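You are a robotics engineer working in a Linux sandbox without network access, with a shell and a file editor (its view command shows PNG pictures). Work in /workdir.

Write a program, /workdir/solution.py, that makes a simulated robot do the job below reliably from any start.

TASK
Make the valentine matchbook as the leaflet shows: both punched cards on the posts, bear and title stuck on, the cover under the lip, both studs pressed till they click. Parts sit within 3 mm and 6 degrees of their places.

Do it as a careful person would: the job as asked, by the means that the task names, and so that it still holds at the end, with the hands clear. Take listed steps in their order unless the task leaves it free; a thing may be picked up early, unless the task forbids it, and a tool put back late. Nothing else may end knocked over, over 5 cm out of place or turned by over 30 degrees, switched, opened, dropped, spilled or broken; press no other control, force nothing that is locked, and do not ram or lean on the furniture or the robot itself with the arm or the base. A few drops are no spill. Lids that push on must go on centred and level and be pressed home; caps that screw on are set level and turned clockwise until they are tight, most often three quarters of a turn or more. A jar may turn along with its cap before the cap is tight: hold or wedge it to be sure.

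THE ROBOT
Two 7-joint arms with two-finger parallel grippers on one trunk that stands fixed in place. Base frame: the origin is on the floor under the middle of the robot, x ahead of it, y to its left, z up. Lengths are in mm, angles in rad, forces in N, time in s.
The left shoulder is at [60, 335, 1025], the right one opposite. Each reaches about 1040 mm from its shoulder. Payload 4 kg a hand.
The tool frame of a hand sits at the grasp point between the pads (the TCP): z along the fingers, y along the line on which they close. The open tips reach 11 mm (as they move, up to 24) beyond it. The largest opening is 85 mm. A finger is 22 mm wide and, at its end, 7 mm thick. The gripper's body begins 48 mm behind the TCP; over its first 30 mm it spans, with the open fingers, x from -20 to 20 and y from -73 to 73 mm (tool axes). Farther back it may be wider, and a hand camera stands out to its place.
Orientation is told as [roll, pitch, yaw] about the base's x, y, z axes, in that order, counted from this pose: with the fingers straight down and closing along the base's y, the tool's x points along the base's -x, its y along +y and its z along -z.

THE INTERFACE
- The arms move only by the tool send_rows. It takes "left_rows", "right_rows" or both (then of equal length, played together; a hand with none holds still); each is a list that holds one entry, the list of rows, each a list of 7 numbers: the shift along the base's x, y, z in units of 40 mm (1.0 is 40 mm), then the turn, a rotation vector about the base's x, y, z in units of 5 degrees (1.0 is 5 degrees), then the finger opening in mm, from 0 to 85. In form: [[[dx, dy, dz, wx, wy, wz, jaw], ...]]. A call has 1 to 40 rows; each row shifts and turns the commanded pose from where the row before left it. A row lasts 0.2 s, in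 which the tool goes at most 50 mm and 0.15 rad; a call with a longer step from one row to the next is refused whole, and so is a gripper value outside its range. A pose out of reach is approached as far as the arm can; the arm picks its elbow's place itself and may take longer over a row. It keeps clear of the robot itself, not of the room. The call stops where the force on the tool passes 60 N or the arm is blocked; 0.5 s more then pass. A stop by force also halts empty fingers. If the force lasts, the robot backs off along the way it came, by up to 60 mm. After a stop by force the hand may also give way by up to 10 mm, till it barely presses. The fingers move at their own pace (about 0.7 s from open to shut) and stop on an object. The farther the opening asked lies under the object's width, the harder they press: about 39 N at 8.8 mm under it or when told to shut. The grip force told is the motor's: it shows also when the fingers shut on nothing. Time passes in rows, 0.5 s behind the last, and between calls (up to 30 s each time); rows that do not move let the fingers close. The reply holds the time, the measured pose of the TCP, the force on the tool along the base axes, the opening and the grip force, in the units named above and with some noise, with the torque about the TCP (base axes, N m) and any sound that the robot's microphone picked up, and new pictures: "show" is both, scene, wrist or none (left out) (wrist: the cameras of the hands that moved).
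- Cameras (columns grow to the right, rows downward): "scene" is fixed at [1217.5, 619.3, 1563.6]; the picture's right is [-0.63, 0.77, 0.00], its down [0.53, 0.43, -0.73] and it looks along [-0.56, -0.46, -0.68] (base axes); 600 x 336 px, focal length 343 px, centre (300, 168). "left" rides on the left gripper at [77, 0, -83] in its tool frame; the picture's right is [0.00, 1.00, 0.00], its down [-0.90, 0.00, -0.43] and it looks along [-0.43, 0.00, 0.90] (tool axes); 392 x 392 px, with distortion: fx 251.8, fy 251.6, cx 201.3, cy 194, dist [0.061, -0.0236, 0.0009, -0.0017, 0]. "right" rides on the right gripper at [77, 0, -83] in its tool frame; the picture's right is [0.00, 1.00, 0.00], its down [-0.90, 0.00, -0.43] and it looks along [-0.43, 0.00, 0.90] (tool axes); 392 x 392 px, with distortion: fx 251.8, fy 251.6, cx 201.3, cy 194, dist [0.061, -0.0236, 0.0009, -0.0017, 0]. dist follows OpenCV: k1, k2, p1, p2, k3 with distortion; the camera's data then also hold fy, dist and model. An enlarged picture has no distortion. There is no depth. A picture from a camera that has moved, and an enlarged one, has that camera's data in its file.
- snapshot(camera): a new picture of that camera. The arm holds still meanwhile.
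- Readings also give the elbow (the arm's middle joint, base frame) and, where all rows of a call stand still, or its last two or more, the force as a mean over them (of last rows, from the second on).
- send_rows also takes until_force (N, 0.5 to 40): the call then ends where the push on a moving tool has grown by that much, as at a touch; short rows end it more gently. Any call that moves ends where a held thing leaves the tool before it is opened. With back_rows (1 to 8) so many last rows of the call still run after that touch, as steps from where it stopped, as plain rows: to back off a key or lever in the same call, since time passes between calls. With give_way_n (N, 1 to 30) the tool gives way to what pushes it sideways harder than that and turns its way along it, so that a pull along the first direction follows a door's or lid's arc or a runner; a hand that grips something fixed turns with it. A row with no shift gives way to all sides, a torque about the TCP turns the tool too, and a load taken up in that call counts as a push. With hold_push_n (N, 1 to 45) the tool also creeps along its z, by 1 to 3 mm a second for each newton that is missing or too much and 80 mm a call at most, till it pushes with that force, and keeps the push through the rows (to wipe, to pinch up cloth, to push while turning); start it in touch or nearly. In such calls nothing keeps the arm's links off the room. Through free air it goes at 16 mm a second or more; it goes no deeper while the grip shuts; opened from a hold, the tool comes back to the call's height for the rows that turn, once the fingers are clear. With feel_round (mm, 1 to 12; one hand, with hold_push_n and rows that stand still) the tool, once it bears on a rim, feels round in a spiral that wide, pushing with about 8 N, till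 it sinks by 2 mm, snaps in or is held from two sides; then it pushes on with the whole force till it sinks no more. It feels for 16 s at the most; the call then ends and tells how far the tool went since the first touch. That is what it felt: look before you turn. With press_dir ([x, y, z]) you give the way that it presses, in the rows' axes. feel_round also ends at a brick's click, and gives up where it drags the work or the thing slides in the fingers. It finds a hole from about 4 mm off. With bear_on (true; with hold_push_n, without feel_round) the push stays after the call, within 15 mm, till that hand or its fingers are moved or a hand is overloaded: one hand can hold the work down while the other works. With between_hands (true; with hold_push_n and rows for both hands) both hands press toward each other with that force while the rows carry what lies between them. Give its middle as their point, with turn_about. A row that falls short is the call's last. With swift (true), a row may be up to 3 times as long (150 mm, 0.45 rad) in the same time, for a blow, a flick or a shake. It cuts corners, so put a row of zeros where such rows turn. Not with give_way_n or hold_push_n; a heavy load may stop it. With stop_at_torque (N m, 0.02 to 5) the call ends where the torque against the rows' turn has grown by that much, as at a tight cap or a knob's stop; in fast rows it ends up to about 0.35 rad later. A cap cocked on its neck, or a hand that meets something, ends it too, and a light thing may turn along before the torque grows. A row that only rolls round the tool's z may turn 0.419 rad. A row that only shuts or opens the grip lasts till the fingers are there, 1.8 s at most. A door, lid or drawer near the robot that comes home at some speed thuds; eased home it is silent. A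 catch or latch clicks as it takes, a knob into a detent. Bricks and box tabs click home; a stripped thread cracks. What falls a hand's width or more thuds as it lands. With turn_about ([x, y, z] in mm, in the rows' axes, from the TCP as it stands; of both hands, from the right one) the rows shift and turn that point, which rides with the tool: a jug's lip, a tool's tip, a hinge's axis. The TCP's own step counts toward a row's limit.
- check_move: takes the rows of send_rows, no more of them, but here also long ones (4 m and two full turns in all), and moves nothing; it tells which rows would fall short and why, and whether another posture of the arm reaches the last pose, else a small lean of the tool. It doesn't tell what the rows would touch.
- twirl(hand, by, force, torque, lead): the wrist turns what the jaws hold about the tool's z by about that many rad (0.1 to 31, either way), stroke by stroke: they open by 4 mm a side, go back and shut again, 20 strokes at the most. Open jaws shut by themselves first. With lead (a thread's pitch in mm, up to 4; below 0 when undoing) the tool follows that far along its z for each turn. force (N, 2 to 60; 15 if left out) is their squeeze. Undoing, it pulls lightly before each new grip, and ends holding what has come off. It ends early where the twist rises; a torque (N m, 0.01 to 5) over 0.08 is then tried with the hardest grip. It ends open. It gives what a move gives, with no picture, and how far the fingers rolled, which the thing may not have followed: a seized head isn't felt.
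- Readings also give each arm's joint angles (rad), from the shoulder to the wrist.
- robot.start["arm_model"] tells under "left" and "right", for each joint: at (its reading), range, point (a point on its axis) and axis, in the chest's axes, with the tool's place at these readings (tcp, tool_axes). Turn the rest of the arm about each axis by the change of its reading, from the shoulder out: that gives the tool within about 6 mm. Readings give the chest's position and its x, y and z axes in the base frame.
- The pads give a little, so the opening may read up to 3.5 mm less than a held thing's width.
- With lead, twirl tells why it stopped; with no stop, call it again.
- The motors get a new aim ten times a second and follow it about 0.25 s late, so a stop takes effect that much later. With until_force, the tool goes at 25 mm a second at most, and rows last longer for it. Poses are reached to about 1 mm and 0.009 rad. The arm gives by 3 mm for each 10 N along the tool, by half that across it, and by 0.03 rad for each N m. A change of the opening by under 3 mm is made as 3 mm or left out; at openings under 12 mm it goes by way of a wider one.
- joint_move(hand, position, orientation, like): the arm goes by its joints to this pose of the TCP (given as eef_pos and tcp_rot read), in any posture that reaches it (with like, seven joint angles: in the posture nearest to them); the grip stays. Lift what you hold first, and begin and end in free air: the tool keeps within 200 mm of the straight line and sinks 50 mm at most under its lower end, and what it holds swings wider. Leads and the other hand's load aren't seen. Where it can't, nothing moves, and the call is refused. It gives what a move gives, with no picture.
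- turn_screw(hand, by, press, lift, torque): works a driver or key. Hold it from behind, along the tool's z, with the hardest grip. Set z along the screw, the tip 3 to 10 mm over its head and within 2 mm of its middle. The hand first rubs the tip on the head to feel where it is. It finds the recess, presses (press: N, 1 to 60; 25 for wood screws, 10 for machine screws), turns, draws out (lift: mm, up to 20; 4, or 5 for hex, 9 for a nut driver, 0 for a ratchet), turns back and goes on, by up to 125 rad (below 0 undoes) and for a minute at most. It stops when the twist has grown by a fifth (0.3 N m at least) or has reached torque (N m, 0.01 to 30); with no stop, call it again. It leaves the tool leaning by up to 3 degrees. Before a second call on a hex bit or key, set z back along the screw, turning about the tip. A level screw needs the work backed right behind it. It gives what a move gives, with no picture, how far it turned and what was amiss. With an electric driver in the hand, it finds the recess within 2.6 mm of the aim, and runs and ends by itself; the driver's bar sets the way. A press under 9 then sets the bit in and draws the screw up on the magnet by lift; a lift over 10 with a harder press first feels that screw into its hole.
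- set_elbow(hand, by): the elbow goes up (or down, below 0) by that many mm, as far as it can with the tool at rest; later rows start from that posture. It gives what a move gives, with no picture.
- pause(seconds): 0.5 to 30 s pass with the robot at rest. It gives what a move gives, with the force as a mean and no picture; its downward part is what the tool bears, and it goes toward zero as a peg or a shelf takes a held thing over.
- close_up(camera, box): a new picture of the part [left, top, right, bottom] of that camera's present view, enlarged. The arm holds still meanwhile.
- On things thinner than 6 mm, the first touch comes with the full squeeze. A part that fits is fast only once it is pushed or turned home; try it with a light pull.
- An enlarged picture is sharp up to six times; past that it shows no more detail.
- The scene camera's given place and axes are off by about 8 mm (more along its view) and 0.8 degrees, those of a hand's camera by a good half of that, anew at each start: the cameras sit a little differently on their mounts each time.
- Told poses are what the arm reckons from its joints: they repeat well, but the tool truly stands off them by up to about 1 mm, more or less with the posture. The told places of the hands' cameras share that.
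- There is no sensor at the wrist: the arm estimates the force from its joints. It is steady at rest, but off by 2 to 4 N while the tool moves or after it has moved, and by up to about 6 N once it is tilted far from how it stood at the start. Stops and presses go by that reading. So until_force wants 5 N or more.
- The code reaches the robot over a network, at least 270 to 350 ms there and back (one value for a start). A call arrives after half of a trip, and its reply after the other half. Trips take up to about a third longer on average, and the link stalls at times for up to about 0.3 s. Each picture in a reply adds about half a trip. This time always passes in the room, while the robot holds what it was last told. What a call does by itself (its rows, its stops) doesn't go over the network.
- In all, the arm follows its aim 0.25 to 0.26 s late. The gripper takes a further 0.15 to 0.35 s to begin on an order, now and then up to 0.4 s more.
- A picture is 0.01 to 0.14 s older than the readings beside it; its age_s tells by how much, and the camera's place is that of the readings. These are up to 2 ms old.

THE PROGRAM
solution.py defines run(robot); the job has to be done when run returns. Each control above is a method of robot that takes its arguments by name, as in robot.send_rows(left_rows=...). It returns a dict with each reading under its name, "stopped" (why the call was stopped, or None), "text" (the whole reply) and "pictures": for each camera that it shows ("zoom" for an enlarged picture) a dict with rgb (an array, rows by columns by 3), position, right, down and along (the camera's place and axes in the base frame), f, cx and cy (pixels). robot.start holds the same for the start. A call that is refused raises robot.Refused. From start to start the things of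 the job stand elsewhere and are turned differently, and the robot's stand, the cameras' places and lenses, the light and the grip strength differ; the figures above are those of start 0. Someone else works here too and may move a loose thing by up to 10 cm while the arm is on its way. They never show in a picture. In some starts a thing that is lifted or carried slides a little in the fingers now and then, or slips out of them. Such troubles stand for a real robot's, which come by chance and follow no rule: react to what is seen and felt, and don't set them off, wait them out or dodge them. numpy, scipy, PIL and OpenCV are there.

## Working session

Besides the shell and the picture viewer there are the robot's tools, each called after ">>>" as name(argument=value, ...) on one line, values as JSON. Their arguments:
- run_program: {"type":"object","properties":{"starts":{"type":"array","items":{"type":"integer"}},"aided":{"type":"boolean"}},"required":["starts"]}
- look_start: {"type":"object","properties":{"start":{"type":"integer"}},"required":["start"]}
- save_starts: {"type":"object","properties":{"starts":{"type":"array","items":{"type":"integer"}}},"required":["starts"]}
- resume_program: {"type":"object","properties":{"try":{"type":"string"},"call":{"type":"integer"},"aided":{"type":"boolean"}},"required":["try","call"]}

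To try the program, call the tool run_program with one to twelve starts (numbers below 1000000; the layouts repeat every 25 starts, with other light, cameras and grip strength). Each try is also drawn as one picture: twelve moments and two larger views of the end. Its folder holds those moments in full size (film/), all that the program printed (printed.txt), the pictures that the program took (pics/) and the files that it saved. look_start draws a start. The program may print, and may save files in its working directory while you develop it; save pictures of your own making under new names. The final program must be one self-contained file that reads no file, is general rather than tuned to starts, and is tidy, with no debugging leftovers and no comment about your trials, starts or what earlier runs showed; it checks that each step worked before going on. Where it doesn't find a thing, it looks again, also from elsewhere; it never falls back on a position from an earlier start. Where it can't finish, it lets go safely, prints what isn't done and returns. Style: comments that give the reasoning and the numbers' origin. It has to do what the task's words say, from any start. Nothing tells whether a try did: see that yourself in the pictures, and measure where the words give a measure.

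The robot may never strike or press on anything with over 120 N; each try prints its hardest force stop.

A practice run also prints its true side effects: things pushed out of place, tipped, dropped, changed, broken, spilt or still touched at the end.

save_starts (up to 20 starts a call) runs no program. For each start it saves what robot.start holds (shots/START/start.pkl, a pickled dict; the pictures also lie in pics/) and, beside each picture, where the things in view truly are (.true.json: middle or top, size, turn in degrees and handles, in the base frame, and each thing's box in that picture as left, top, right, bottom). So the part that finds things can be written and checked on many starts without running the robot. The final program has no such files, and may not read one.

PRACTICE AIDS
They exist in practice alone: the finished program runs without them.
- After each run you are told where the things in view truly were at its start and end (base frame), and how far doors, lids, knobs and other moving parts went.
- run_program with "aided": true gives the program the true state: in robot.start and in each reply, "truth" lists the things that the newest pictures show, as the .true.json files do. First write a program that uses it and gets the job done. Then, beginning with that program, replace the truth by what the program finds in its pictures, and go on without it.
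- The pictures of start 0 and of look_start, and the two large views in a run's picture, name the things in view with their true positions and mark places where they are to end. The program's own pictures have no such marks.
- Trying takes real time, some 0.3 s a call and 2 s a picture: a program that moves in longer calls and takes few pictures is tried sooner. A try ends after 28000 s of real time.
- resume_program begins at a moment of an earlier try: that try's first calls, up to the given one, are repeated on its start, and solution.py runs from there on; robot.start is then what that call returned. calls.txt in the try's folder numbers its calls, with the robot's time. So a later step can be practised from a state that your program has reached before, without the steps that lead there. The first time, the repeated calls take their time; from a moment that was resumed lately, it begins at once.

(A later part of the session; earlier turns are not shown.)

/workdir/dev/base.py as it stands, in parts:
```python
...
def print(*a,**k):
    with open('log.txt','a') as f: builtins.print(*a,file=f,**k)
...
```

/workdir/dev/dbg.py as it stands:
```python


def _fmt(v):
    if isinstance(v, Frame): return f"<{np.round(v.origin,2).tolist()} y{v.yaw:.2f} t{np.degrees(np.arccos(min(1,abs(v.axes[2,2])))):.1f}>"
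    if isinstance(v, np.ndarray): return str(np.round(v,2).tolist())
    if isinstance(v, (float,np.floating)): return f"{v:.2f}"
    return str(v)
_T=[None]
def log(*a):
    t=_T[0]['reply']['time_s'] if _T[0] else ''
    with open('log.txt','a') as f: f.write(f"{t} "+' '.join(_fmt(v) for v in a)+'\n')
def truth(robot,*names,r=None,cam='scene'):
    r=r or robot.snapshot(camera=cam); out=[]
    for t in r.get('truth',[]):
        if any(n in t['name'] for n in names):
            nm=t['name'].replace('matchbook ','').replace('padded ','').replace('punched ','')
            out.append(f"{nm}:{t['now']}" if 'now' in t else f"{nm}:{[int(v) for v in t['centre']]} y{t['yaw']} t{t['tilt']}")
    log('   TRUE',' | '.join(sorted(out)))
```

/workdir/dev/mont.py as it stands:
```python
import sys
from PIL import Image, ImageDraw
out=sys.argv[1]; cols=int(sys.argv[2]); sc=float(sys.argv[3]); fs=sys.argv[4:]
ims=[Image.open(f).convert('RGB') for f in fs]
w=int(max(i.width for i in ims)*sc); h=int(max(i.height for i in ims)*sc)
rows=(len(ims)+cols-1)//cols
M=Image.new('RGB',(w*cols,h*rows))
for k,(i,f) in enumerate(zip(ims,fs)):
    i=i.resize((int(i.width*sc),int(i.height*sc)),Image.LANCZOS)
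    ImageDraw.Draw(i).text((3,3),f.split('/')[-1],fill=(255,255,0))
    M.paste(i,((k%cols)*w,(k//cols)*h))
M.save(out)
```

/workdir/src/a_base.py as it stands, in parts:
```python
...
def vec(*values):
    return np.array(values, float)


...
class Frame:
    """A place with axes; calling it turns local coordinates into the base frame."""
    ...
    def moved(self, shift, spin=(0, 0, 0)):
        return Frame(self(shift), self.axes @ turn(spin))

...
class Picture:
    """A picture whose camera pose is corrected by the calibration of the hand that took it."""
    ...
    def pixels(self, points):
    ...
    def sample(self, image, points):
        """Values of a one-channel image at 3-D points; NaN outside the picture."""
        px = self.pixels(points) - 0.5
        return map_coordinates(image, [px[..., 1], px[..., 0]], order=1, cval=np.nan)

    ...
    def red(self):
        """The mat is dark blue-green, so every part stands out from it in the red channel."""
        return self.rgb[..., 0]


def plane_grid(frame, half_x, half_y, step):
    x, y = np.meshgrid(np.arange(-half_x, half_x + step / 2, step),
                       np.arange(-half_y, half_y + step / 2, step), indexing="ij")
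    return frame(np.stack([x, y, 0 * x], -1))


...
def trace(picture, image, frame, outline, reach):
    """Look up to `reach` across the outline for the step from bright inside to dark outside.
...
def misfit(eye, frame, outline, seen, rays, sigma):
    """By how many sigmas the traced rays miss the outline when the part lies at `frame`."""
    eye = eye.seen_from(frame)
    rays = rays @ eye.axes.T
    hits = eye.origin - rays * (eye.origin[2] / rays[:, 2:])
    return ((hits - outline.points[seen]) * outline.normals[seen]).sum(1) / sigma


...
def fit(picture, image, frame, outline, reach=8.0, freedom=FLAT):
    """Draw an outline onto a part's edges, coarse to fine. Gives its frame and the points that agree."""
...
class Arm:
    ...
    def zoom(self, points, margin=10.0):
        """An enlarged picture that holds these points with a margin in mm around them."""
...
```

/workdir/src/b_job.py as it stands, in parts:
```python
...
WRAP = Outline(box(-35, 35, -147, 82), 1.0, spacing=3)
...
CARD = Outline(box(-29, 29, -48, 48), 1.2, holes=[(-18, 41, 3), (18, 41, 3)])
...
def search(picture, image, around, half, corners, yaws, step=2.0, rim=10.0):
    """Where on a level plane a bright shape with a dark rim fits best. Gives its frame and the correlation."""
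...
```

>>> run_program(starts=[14,19,16], aided=true)

```text
start 14: the program ran to its end; ended at 114 s after 57 calls; force stops 0; side effects: none; picture: runs/026_start14/film.png
truly, at the start (base frame, mm): blue punched card middle [725.0, 55.0, 771.0], turned 178.0 degrees; pink punched card middle [725.0, -375.0, 771.0], turned -178.0 degrees; padded bear sticker middle [630.0, 38.0, 771.0], turned 180.0 degrees; padded title sticker middle [630.0, -395.0, 771.0], turned 180.0 degrees; red press stud middle [797.0, -336.0, 758.0], turned -55.0 degrees; red press stud middle [620.0, -85.0, 766.0], turned 143.0 degrees; matchbook wrap front cover middle [690.0, -233.0, 768.0], turned to -0.0 degrees (shut 90.0, open 0.0); matchbook wrap spine middle [690.0, -186.0, 768.0], turned to -0.0 degrees (shut 90.0, open 0.0); grey project board middle [685.0, -160.0, 760.0], turned -90.0 degrees; matchbook wrap middle [690.0, -130.0, 768.0], turned 180.0 degrees; matchbook wrap foot fold middle [690.0, -74.0, 768.0], turned to 0.0 degrees (shut 90.0, open 0.0); matchbook wrap lip middle [690.0, -59.0, 768.0], turned to 0.0 degrees (shut 90.0, open 0.0); matchbook leaflet middle [686.0, 386.0, 883.0], turned -88.0 degrees
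truly, at the end (base frame, mm): blue punched card middle [725.0, 55.0, 771.0], turned 178.0 degrees; pink punched card middle [725.0, -375.0, 771.0], turned -178.0 degrees; padded bear sticker middle [630.0, 38.0, 771.0], turned 180.0 degrees; padded title sticker middle [630.0, -395.0, 771.0], turned 180.0 degrees; red press stud middle [797.0, -336.0, 758.0], turned -55.0 degrees; red press stud middle [620.0, -85.0, 766.0], turned 143.0 degrees; matchbook leaflet middle [686.0, 386.0, 883.0], turned -88.0 degrees
truly, parts that move: matchbook wrap front cover turns from 90 (shut) to 0 (open) degrees: -0 at the start, -0 to -0 on the way, -0 at the end; matchbook wrap spine turns from 90 (shut) to 0 (open) degrees: -0 at the start, -0 to 0.3 on the way, 0.3 at the end; matchbook wrap foot fold turns from 90 (shut) to 0 (open) degrees: 0 at the start, 0 to 0.2 on the way, 0.2 at the end; matchbook wrap lip turns from 90 (shut) to 0 (open) degrees: 0 at the start, 0 to 0 on the way, 0 at the end

start 19: the program ran to its end; ended at 110 s after 54 calls; force stops 0; side effects: none; picture: runs/026_start19/film.png
truly, at the start (base frame, mm): blue punched card middle [725.0, 255.0, 771.0], turned 178.0 degrees; pink punched card middle [725.0, -175.0, 771.0], turned -178.0 degrees; padded bear sticker middle [630.0, 238.0, 771.0], turned 180.0 degrees; padded title sticker middle [630.0, -195.0, 771.0], turned 180.0 degrees; red press stud middle [671.0, -92.0, 766.0], turned -107.0 degrees; red press stud middle [632.0, -2.0, 766.0], turned 155.0 degrees; matchbook wrap front cover middle [690.0, -33.0, 768.0], turned to -0.0 degrees (shut 90.0, open 0.0); matchbook wrap spine middle [690.0, 14.0, 768.0], turned to -0.0 degrees (shut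 90.0, open 0.0); grey project board middle [685.0, 40.0, 760.0], turned -90.0 degrees; matchbook wrap middle [690.0, 70.0, 768.0], turned 180.0 degrees; matchbook wrap foot fold middle [690.0, 126.0, 768.0], turned to 0.0 degrees (shut 90.0, open 0.0); matchbook wrap lip middle [690.0, 141.0, 768.0], turned to 0.0 degrees (shut 90.0, open 0.0); matchbook leaflet middle [671.0, 596.0, 883.0], turned -86.0 degrees; floral card scrap middle [886.0, -104.0, 756.0], turned -92.0 degrees
truly, at the end (base frame, mm): blue punched card middle [725.0, 255.0, 771.0], turned 178.0 degrees; pink punched card middle [725.0, -175.0, 771.0], turned -178.0 degrees; padded bear sticker middle [630.0, 238.0, 771.0], turned 180.0 degrees; padded title sticker middle [630.0, -195.0, 771.0], turned 180.0 degrees; red press stud middle [671.0, -92.0, 766.0], turned -107.0 degrees; red press stud middle [632.0, -2.0, 766.0], turned 155.0 degrees; matchbook leaflet middle [671.0, 596.0, 883.0], turned -86.0 degrees
truly, parts that move: matchbook wrap front cover turns from 90 (shut) to 0 (open) degrees: -0 at the start, -0 to -0 on the way, -0 at the end; matchbook wrap spine turns from 90 (shut) to 0 (open) degrees: -0 at the start, -0 to 0.3 on the way, 0.3 at the end; matchbook wrap foot fold turns from 90 (shut) to 0 (open) degrees: 0 at the start, 0 to 0.3 on the way, 0.3 at the end; matchbook wrap lip turns from 90 (shut) to 0 (open) degrees: 0 at the start, 0 to 0 on the way, 0 at the end

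start 16: the program ran to its end; ended at 112 s after 59 calls; force stops 0; side effects: none; picture: runs/026_start16/film.png
truly, at the start (base frame, mm): blue punched card middle [625.0, 155.0, 771.0], turned 178.0 degrees; pink punched card middle [625.0, -275.0, 771.0], turned -178.0 degrees; padded bear sticker middle [530.0, 138.0, 771.0], turned 180.0 degrees; padded title sticker middle [530.0, -295.0, 771.0], turned 180.0 degrees; red press stud middle [562.0, -198.0, 766.0], turned -81.0 degrees; red press stud middle [476.0, -76.0, 758.0], turned 137.0 degrees; matchbook wrap front cover middle [590.0, -133.0, 768.0], turned to -0.0 degrees (shut 90.0, open 0.0); matchbook leaflet middle [573.0, 442.0, 883.0], turned -87.0 degrees; matchbook wrap spine middle [590.0, -86.0, 768.0], turned to -0.0 degrees (shut 90.0, open 0.0); grey project board middle [585.0, -60.0, 760.0], turned -90.0 degrees; matchbook wrap middle [590.0, -30.0, 768.0], turned 180.0 degrees; matchbook wrap foot fold middle [590.0, 26.0, 768.0], turned to 0.0 degrees (shut 90.0, open 0.0); matchbook wrap lip middle [590.0, 41.0, 768.0], turned to 0.0 degrees (shut 90.0, open 0.0); floral card scrap middle [786.0, -204.0, 756.0], turned -92.0 degrees; word sticker middle [746.0, -455.0, 751.0], turned -90.0 degrees
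truly, at the end (base frame, mm): blue punched card middle [625.0, 155.0, 771.0], turned 178.0 degrees; pink punched card middle [625.0, -275.0, 771.0], turned -178.0 degrees; padded bear sticker middle [530.0, 138.0, 771.0], turned 180.0 degrees; padded title sticker middle [530.0, -295.0, 771.0], turned 180.0 degrees; red press stud middle [562.0, -198.0, 766.0], turned -81.0 degrees; red press stud middle [476.0, -76.0, 758.0], turned 137.0 degrees; matchbook leaflet middle [579.0, 459.0, 883.0], turned -84.0 degrees; matchbook wrap front cover middle [590.0, -133.0, 769.0], turned to -0.0 degrees (shut 90.0, open 0.0)
truly, parts that move: matchbook wrap front cover turns from 90 (shut) to 0 (open) degrees: -0 at the start, -0 to -0 on the way, -0 at the end; matchbook wrap spine turns from 90 (shut) to 0 (open) degrees: -0 at the start, -0 to 0.3 on the way, 0.3 at the end; matchbook wrap foot fold turns from 90 (shut) to 0 (open) degrees: 0 at the start, 0 to 0.3 on the way, 0.3 at the end; matchbook wrap lip turns from 90 (shut) to 0 (open) degrees: 0 at the start, 0 to 0 on the way, 0 at the end
```

```bash
cd /workdir; for d in $(ls -d runs/* | tail -3); do echo $d; cat $d/log.txt | cut -c1-220; done
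```

```text
runs/026_start14
4.1 wrap coarse <[687.59, -133.34, 769.0] y-0.01 t0.0> 0.95 1.00
4.1    TRUE wrap foot fold:0.0 | wrap front cover:-0.0 | wrap lip:0.0 | wrap spine:-0.0 | wrap:[690, -130, 768] y180.0 t0
7.3 view right 0 <[686.96, -133.44, 772.52] y-0.10 t0.2> 1.00 [-0.14, -0.12, -0.1]
11.5 view right -90 <[689.26, -129.08, 773.43] y-0.10 t0.0> 1.00 [0.01, 0.0, -0.1]
15.7 view right -180 <[693.75, -129.59, 773.76] y-0.10 t0.4> 1.00 [-0.09, -0.44, -0.1]
19.9 view right -270 <[693.2, -136.86, 771.39] y-0.08 t0.3> 1.00 [-0.28, -0.07, -0.08]
19.9 mount [2.01, 1.77, 4.59, -0.17, -0.03, 0.11] <[691.29, -131.7, 769.14] y-0.19 t0.0> own [0.1, 0.19, 0.41, 0.04, 0.01, 0.02] rms 0.18
19.9 mount [2.0, 1.73, 4.72, -0.17, -0.03, 0.11] <[691.3, -131.68, 769.0] y-0.19 t0.0> own [0.09, 0.2, 0.41, 0.04, 0.0, 0.02] rms 0.18
33.2 touch [691.57, -131.5, 769.74] [691.3, -131.68, 770.0] [0.4, 1.1, 1.9]
35.0 touch [691.47, -131.4, 768.84] [691.3, -131.68, 768.0] [1.4, 1.2, 5.7]
36.9 touch [691.52, -131.5, 768.64] [691.3, -131.68, 766.0] [0.5, 0.9, 8.8]
38.7 touch [691.61, -131.37, 768.54] [691.3, -131.68, 764.0] [-0.4, 0.4, 11.6]
40.5 touch [691.86, -131.37, 768.44] [691.3, -131.68, 762.0] [-1.5, 0.0, 14.4]
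62.8 view left 0 <[678.82, -128.43, 776.81] y-0.07 t0.1> 0.99 [-0.12, 0.02, -0.07]
66.9 view left 90 <[685.19, -135.71, 780.28] y0.00 t0.2> 0.93 [0.18, 0.07, 0.0]
71.1 view left 180 <[691.64, -131.26, 781.48] y-0.02 t0.3> 1.00 [0.01, 0.34, -0.02]
75.3 view left 270 <[688.81, -120.68, 777.46] y-0.14 t0.4> 0.88 [-0.35, 0.09, -0.14]
75.3 mount [-1.66, 4.45, 9.06, 0.15, 0.01, 0.17] <[688.06, -129.69, 772.74] y-0.19 t0.0> own [0.27, 0.26, 0.33, 0.03, 0.01, 0.01] rms 0.16
75.3 mount [-1.64, 3.06, 12.63, 0.18, 0.0, 0.18] <[689.13, -130.04, 769.02] y-0.21 t0.0> own [0.21, 0.18, 0.23, 0.02, 0.01, 0.01] rms 0.16
89.7 touch [689.25, -130.5, 770.91] [689.13, -130.04, 770.02] [-0.5, 0.7, 2.0]
91.5 touch [689.15, -130.6, 768.81] [689.13, -130.04, 768.02] [-0.5, 1.2, 2.1]
93.3 touch [689.34, -130.68, 768.47] [689.13, -130.04, 766.02] [0.6, -0.1, 5.3]
95.2 touch [689.62, -130.6, 768.37] [689.13, -130.04, 764.02] [-1.7, 2.1, 8.2]
97.0 touch [689.7, -130.62, 768.3] [689.13, -130.04, 762.02] [-1.4, 1.5, 10.0]
runs/026_start16
3.7 wrap coarse <[591.49, -28.26, 769.0] y0.20 t0.0> 0.93 1.00
3.7    TRUE wrap foot fold:0.0 | wrap front cover:-0.0 | wrap lip:0.0 | wrap spine:-0.0 | wrap:[590, -30, 768] y180.0 t0
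6.5 view right 0 <[591.15, -28.23, 766.89] y0.15 t0.5> 1.00 [0.01, -0.47, 0.15]
10.5 view right -90 <[593.53, -32.17, 765.83] y0.11 t0.5> 1.00 [-0.48, -0.18, 0.11]
14.6 view right -180 <[589.53, -36.25, 766.32] y0.08 t0.2> 1.00 [-0.05, -0.17, 0.08]
18.7 view right -270 <[585.42, -29.71, 767.33] y0.16 t0.1> 1.00 [-0.06, -0.01, 0.16]
18.7 mount [-3.6, 0.36, -3.61, 0.12, -0.09, 0.05] <[589.5, -32.15, 769.97] y0.06 t0.0> own [0.1, 0.22, 0.28, 0.03, 0.01, 0.02] rms 0.23
18.7 mount [-3.61, 0.11, -2.7, 0.12, -0.09, 0.06] <[589.61, -31.99, 769.01] y0.05 t0.0> own [0.2, 0.35, 0.25, 0.03, 0.02, 0.03] rms 0.23
33.9 touch [589.75, -31.86, 769.62] [589.61, -31.99, 770.01] [0.5, -0.1, 1.0]
35.7 touch [590.0, -31.96, 768.72] [589.61, -31.99, 768.01] [0.4, 0.3, 3.4]
37.5 touch [590.0, -31.93, 768.53] [589.61, -31.99, 766.01] [-0.5, -0.2, 7.1]
39.3 touch [590.1, -31.93, 768.43] [589.61, -31.99, 764.01] [-1.4, -1.0, 10.4]
41.1 touch [590.34, -31.83, 768.33] [589.61, -31.99, 762.01] [-2.4, -1.7, 13.5]
62.7 view left 0 <[592.75, -31.66, 773.44] y-0.48 t0.3> 1.00 [-0.08, -0.29, -0.48]
66.8 view left 90 <[590.68, -28.9, 772.91] y-0.52 t0.1> 1.00 [-0.04, -0.14, -0.52]
70.9 view left 180 <[587.01, -31.15, 772.25] y-0.55 t0.2> 1.00 [-0.13, -0.08, -0.55]
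75.0 view left 270 <[589.37, -32.68, 773.81] y-0.53 t0.3> 1.00 [-0.18, -0.23, -0.53]
75.0 mount [0.73, -2.9, 2.57, 0.12, -0.08, 0.11] <[590.5, -31.34, 769.76] y-0.63 t0.0> own [0.22, 0.12, 0.39, 0.02, 0.02, 0.04] rms 0.14
75.0 mount [0.73, -3.15, 3.29, 0.12, -0.08, 0.1] <[590.62, -31.39, 769.0] y-0.63 t0.0> own [0.18, 0.09, 0.35, 0.02, 0.02, 0.04] rms 0.14
89.1 touch [590.27, -31.88, 770.05] [590.62, -31.39, 770.0] [0.1, -1.5, 0.7]
90.9 touch [590.6, -31.81, 768.47] [590.62, -31.39, 768.0] [0.1, -1.5, 2.3]
92.7 touch [590.65, -31.84, 768.39] [590.62, -31.39, 766.0] [-0.8, -0.9, 5.0]
94.5 touch [590.79, -31.9, 768.23] [590.62, -31.39, 764.0] [-1.9, 0.0, 7.8]
96.3 touch [591.02, -32.13, 768.15] [590.62, -31.39, 762.0] [-3.0, 0.7, 10.7]
runs/026_start19
3.6 wrap coarse <[688.16, 72.86, 769.0] y-0.23 t0.0> 0.91 1.00
3.6    TRUE wrap foot fold:0.0 | wrap front cover:-0.0 | wrap lip:0.0 | wrap spine:-0.0 | wrap:[690, 70, 768] y180.0 t0
7.1 view right 0 <[686.24, 73.22, 770.59] y-0.27 t0.2> 1.00 [-0.12, -0.15, -0.27]
11.4 view right -90 <[692.49, 70.72, 771.34] y-0.16 t0.3> 1.00 [-0.25, 0.19, -0.16]
15.6 view right -180 <[689.06, 65.77, 771.24] y-0.15 t0.3> 1.00 [0.25, 0.1, -0.15]
19.8 view right -270 <[684.53, 67.38, 770.54] y-0.29 t0.2> 1.00 [0.17, -0.18, -0.29]
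19.8 mount [-4.81, 1.54, 2.72, 0.17, 0.22, -0.02] <[688.29, 69.66, 768.77] y-0.14 t0.0> own [0.18, 0.09, 0.23, 0.01, 0.01, 0.02] rms 0.12
19.8 mount [-4.81, 1.61, 2.5, 0.17, 0.22, -0.03] <[688.26, 69.63, 769.0] y-0.14 t0.0> own [0.21, 0.11, 0.24, 0.01, 0.01, 0.02] rms 0.12
31.9 touch [688.06, 69.37, 770.24] [688.26, 69.63, 770.0] [0.6, -1.2, -2.0]
33.7 touch [688.36, 69.57, 768.74] [688.26, 69.63, 768.0] [0.6, -1.0, 1.1]
35.6 touch [688.38, 69.63, 768.54] [688.26, 69.63, 766.0] [-0.6, -1.8, 4.6]
37.5 touch [688.58, 69.63, 768.44] [688.26, 69.63, 764.0] [-1.2, -2.2, 5.7]
39.4 touch [688.75, 69.76, 768.36] [688.26, 69.63, 762.0] [-1.4, -2.0, 8.5]
60.0 view left 0 <[693.56, 65.8, 769.8] y-0.47 t0.2> 1.00 [-0.19, -0.06, -0.47]
64.3 view left 90 <[694.03, 71.9, 769.34] y-0.43 t0.4> 1.00 [0.08, -0.34, -0.43]
68.5 view left 180 <[688.68, 72.14, 767.99] y-0.37 t0.3> 1.00 [0.26, 0.1, -0.37]
72.8 view left 270 <[688.74, 66.22, 769.4] y-0.53 t0.2> 1.00 [-0.15, 0.15, -0.53]
72.8 mount [1.49, -1.92, -1.16, 0.12, 0.29, -0.01] <[691.16, 69.18, 769.33] y-0.35 t0.0> own [0.24, 0.19, 0.24, 0.02, 0.02, 0.01] rms 0.14
72.8 mount [1.49, -2.04, -0.85, 0.12, 0.29, -0.01] <[691.22, 69.16, 769.0] y-0.35 t0.0> own [0.22, 0.22, 0.22, 0.03, 0.02, 0.01] rms 0.14
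84.9 touch [691.52, 69.2, 770.07] [691.22, 69.16, 770.0] [1.6, 0.6, -1.8]
86.8 touch [691.45, 69.07, 768.79] [691.22, 69.16, 768.0] [2.1, 1.0, 0.7]
88.7 touch [691.47, 68.98, 768.63] [691.22, 69.16, 766.0] [1.5, 1.5, 4.3]
90.5 touch [691.54, 68.98, 768.45] [691.22, 69.16, 764.0] [0.8, 2.1, 7.2]
92.4 touch [691.6, 68.85, 768.39] [691.22, 69.16, 762.0] [0.2, 2.4, 10.0]
```

```bash
cd /workdir; D=runs/026_start16; ls $D/pics/*.png | wc -l; python3 dev/mont.py /tmp/a.png 5 0.8 $(ls $D/pics/*.png | grep -v '/000_' | grep -v scene)
```

```text
19
```

View /tmp/a.png

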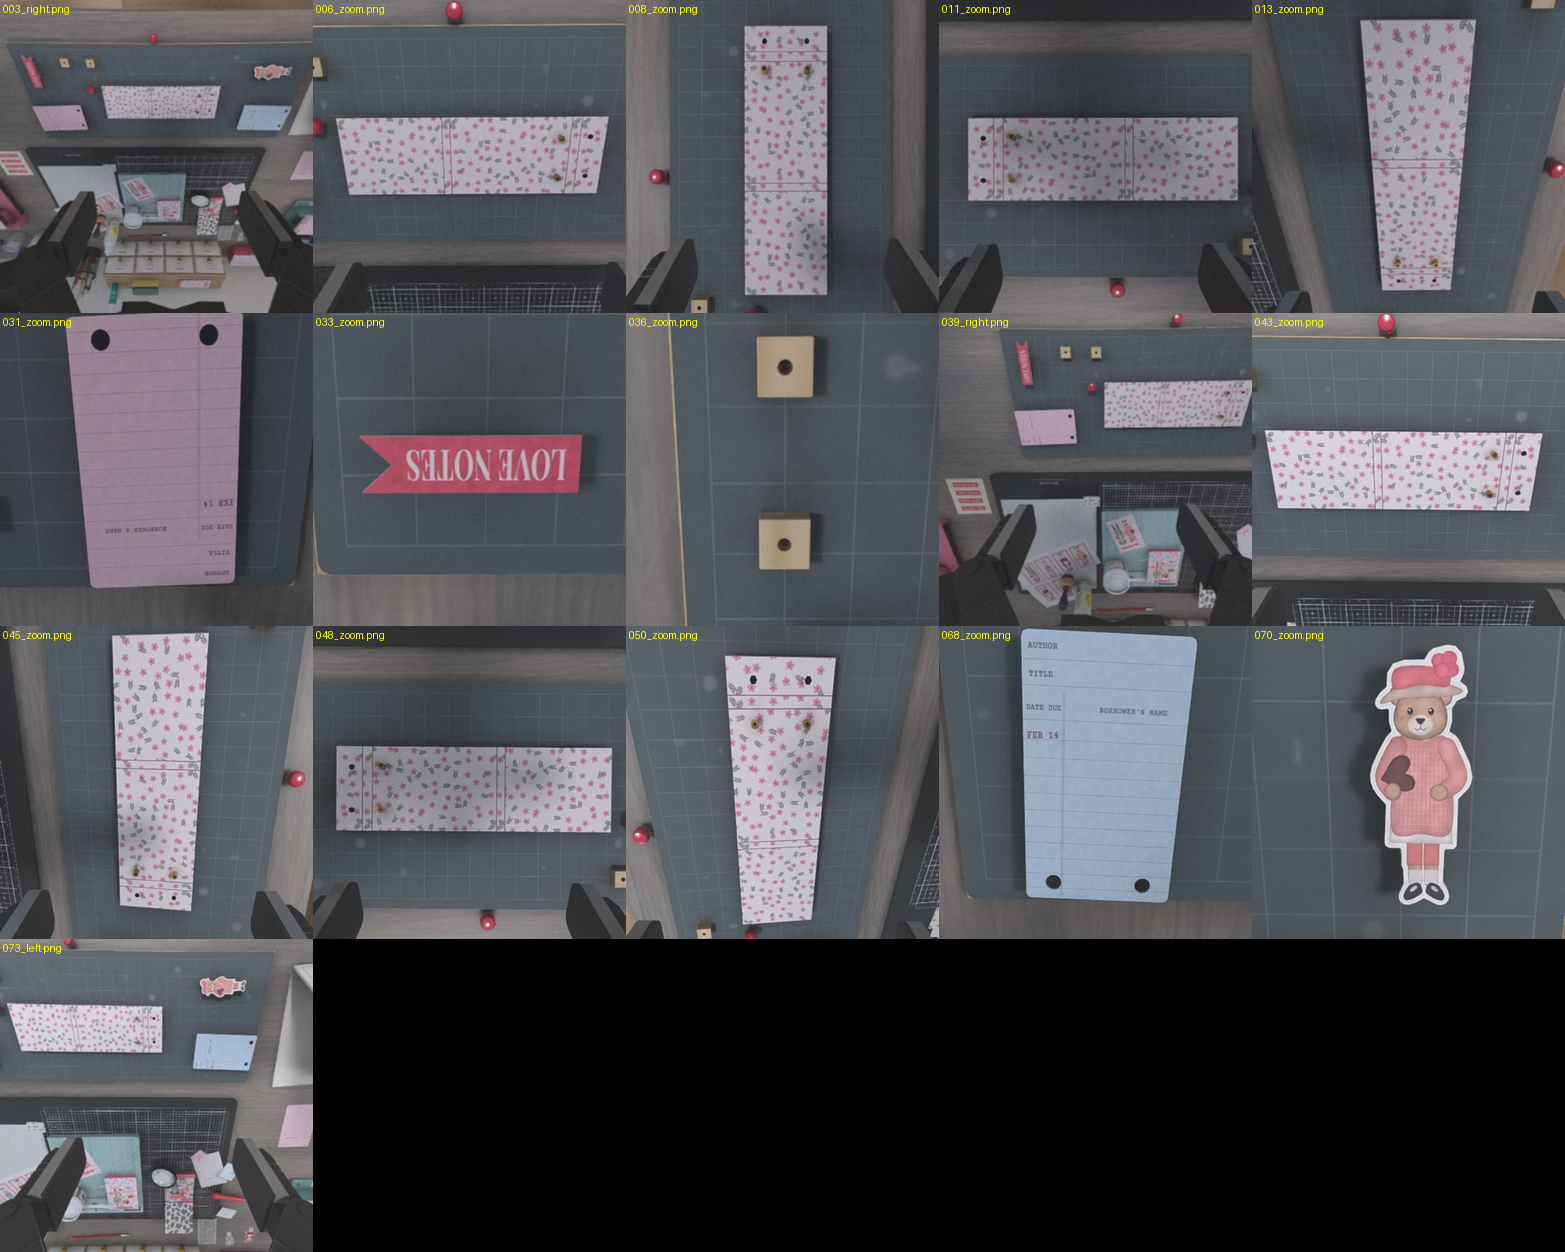

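```bash
cd /workdir; cat > dev/off.py <<'EOF'
import glob,json,re,os,types
for _f in sorted(glob.glob('/workdir/src/*.py')): exec(compile(open(_f).read(),_f,'exec'))
exec(open('/workdir/dev/dbg.py').read())
def log(*a): print(*[_fmt(v) for v in a])
def load(f,mount=np.zeros(6),bias=np.zeros(3)):
    f=f.replace('.png','').replace('.json','')
    j=json.load(open(f+'.json')); p={k:(np.array(v,float) if isinstance(v,list) else v) for k,v in j.items()}
    p['rgb']=cv2.imread(f+'.png')[:,:,::-1].copy()
    return Picture(p,types.SimpleNamespace(mount=np.array(mount,float),bias=np.array(bias,float)))
def ortho(p,frame,hx,hy,step):
    g=plane_grid(frame,hx,hy,step)
    return np.nan_to_num(np.stack([p.sample(p.rgb[...,k],g) for k in range(3)],-1)).astype(np.uint8)
def save(f,im): cv2.imwrite(f,np.ascontiguousarray(np.asarray(im)[:,:,::-1]))
def mounts(d):
    return [np.array(eval(re.search(r'mount (\[.*?\])',l).group(1))) for l in open(d+'/log.txt') if ' mount ' in l]
def draw(p,pts,col=(0,255,0),im=None,k=2):
    im=cv2.resize(p.rgb.astype(np.uint8),None,fx=k,fy=k,interpolation=cv2.INTER_CUBIC) if im is None else im
    for u in p.pixels(np.atleast_2d(pts)): cv2.circle(im,(int((u[0]*k-.5)*16),int((u[1]*k-.5)*16)),16,col,-1,cv2.LINE_AA,4)
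    return im
EOF
cat > /tmp/s.py <<'EOF'
exec(open('/workdir/dev/off.py').read())
Ws={'14':(690,-130),'16':(590,-30),'19':(690,70)}
out=[]
for s,W in Ws.items():
    d='runs/026_start'+s; M=mounts(d); Z=sorted(glob.glob(d+'/pics/*zoom.png'))
    R=[load(f,M[1]) for f in Z[:7]]; L=[load(f,M[3]) for f in Z[7:]]
    for p,c,nm in ((R[4],(35,-245),'pink'),(L[4],(35,185),'blue')):
        f0=Frame((W[0]+c[0],W[1]+c[1],771.2))
        f,a=fit(p,p.red(),f0,CARD,8,vec(20,20,2,.3,.3,20)); e=trace(p,p.red(),f,CARD,1.2); r=misfit(p.eye,f,CARD,e[0],e[1],1.0)
        P=CARD.points[e[0]]; N=CARD.normals[e[0]]; ish=np.flatnonzero(e[0])>=len(CARD.points)-36
        log(s,nm,f,a.mean(),[round(float(np.median(r[(N@v>.9)&~ish])),2) if ((N@v>.9)&~ish).any() else None for v in (vec(1,0,0),vec(-1,0,0),vec(0,1,0),vec(0,-1,0))],[np.round(np.linalg.lstsq(np.c_[N[m][:,:2],np.ones(m.sum())],r[m],rcond=None)[0],2).tolist() for m in (ish&(P[:,0]<0),ish&(P[:,0]>0)) if m.sum()>5])
    for p,c,z,h in ((L[5],(-60,168.5),772.4,(20,40)),(R[5],(-60,-265),772,(35,14))):
        f0=Frame((W[0]+c[0],W[1]+c[1],z)); o=ortho(p,f0,*h,.1); r=o[...,0]
        t,m=cv2.threshold(cv2.GaussianBlur(r,(0,0),1),0,1,cv2.THRESH_OTSU)
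        cs=max(cv2.findContours(m,cv2.RETR_EXTERNAL,cv2.CHAIN_APPROX_NONE)[0],key=cv2.contourArea)
        xy=cs[:,0,::-1]*.1-h; lo,hi=xy.min(0),xy.max(0); log('  size',hi-lo,'centre',(hi+lo)/2)
        if s=='16':
            ap=cv2.approxPolyDP(cs,5.5,True)[:,0,::-1]*.1-h-(hi+lo)/2
            print(len(ap),'area',cv2.contourArea(ap.astype(np.float32),True),np.round(ap,1).tolist())
    p=R[1]; f,a=fit(p,p.red(),Frame((*W,769)),WRAP,8,vec(20,20,1,.1,.1,20)); e=trace(p,p.red(),f,WRAP,1.5); r=misfit(p.eye,f,WRAP,e[0],e[1],1.0); N=WRAP.normals[e[0]]
    log(' wrap',f,[round(float(np.median(r[(N@v>.9)])),2) for v in (vec(1,0,0),vec(-1,0,0),vec(0,1,0),vec(0,-1,0))])
    o=ortho(p,f.moved((0,55,6.6)),30,20,.1).copy()
    for x in (-18,18): cv2.circle(o,(80,300+x*10),25,(0,255,0),1)
    o2=ortho(p,f.moved((0,65,0)),30,20,.1).copy()
    for x in (-18,18): cv2.circle(o2,(240,300+x*10),22,(0,255,0),1)
    for y in (52,60,82): cv2.line(o2,(int((y-45)*10),0),(int((y-45)*10),100),(0,255,0))
    out+=[o[:,:180],o2[:,40:]]
save('/tmp/a.png',np.hstack(out))
EOF
python3 /tmp/s.py
```

```text
14 pink <[725.91, -376.52, 770.91] y1.81 t0.1> 0.85 [0.02, 0.01, None, -0.02] [[0.03, -0.09, -0.14], [-0.1, -0.08, -0.12]]
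14 blue <[723.4, 54.75, 771.01] y-2.24 t0.2> 0.85 [-0.0, -0.01, 0.03, None] [[0.05, -0.06, -0.13], [-0.04, -0.03, -0.15]]
  size [25.7, 64.6] centre [-2.05, 0.1]
  size [55.7, 14.3] centre [1.15, -1.25]
 wrap <[691.23, -131.63, 768.55] y-0.21 t0.0> [0.04, 0.06, -0.05, -0.07]
16 pink <[624.49, -276.39, 770.69] y2.04 t0.1> 0.85 [0.02, 0.02, None, -0.02] [[0.05, -0.1, -0.12], [-0.08, -0.09, -0.12]]
16 blue <[625.66, 154.14, 770.25] y-2.66 t0.1> 0.92 [0.02, 0.02, 0.01, -0.07] [[-0.02, 0.0, -0.17], [-0.06, 0.02, -0.16]]
  size [25.7, 64.4] centre [0.15, -0.7]
34 area 1062.625001984835 [[-7.5, -32.0], [-2.8, -31.5], [-0.5, -29.0], [6.8, -28.1], [8.2, -26.0], [8.5, -23.0], [11.2, -19.8], [10.6, -18.3], [7.8, -17.8], [7.4, -13.0], [12.4, -4.6], [12.7, -0.7], [9.0, 5.1], [9.4, 15.5], [5.2, 16.9], [4.6, 26.1], [6.0, 30.4], [4.2, 32.1], [-0.8, 30.3], [-5.9, 32.2], [-7.6, 30.3], [-5.9, 25.6], [-6.2, 17.1], [-9.4, 15.8], [-9.4, 3.7], [-12.0, 0.9], [-12.8, -2.3], [-9.4, -10.8], [-6.8, -13.1], [-7.4, -18.1], [-11.2, -21.9], [-9.2, -24.3], [-10.0, -26.0], [-9.4, -30.5]]
  size [55.7, 14.3] centre [-0.45, -1.45]
5 area 723.7850105234982 [[-27.8, -7.1], [27.6, -7.1], [27.8, 6.8], [-27.8, 7.0], [-20.4, -0.2]]
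 wrap <[589.62, -32.02, 768.7] y0.05 t0.1> [0.11, 0.12, -0.09, -0.11]
19 pink <[723.54, -174.79, 770.71] y1.87 t0.1> 0.85 [0.01, 0.01, None, -0.0] [[0.04, -0.07, -0.17], [-0.05, -0.07, -0.16]]
19 blue <[726.16, 254.65, 770.43] y-2.34 t0.1> 0.96 [0.02, 0.02, 0.01, -0.03] [[-0.03, 0.03, -0.19], [-0.02, 0.03, -0.19]]
  size [25.7, 64.6] centre [0.65, -0.3]
  size [55.8, 14.3] centre [-1.4, 0.05]
 wrap <[688.51, 69.68, 769.07] y-0.12 t0.0> [0.03, 0.03, -0.04, -0.05]
```

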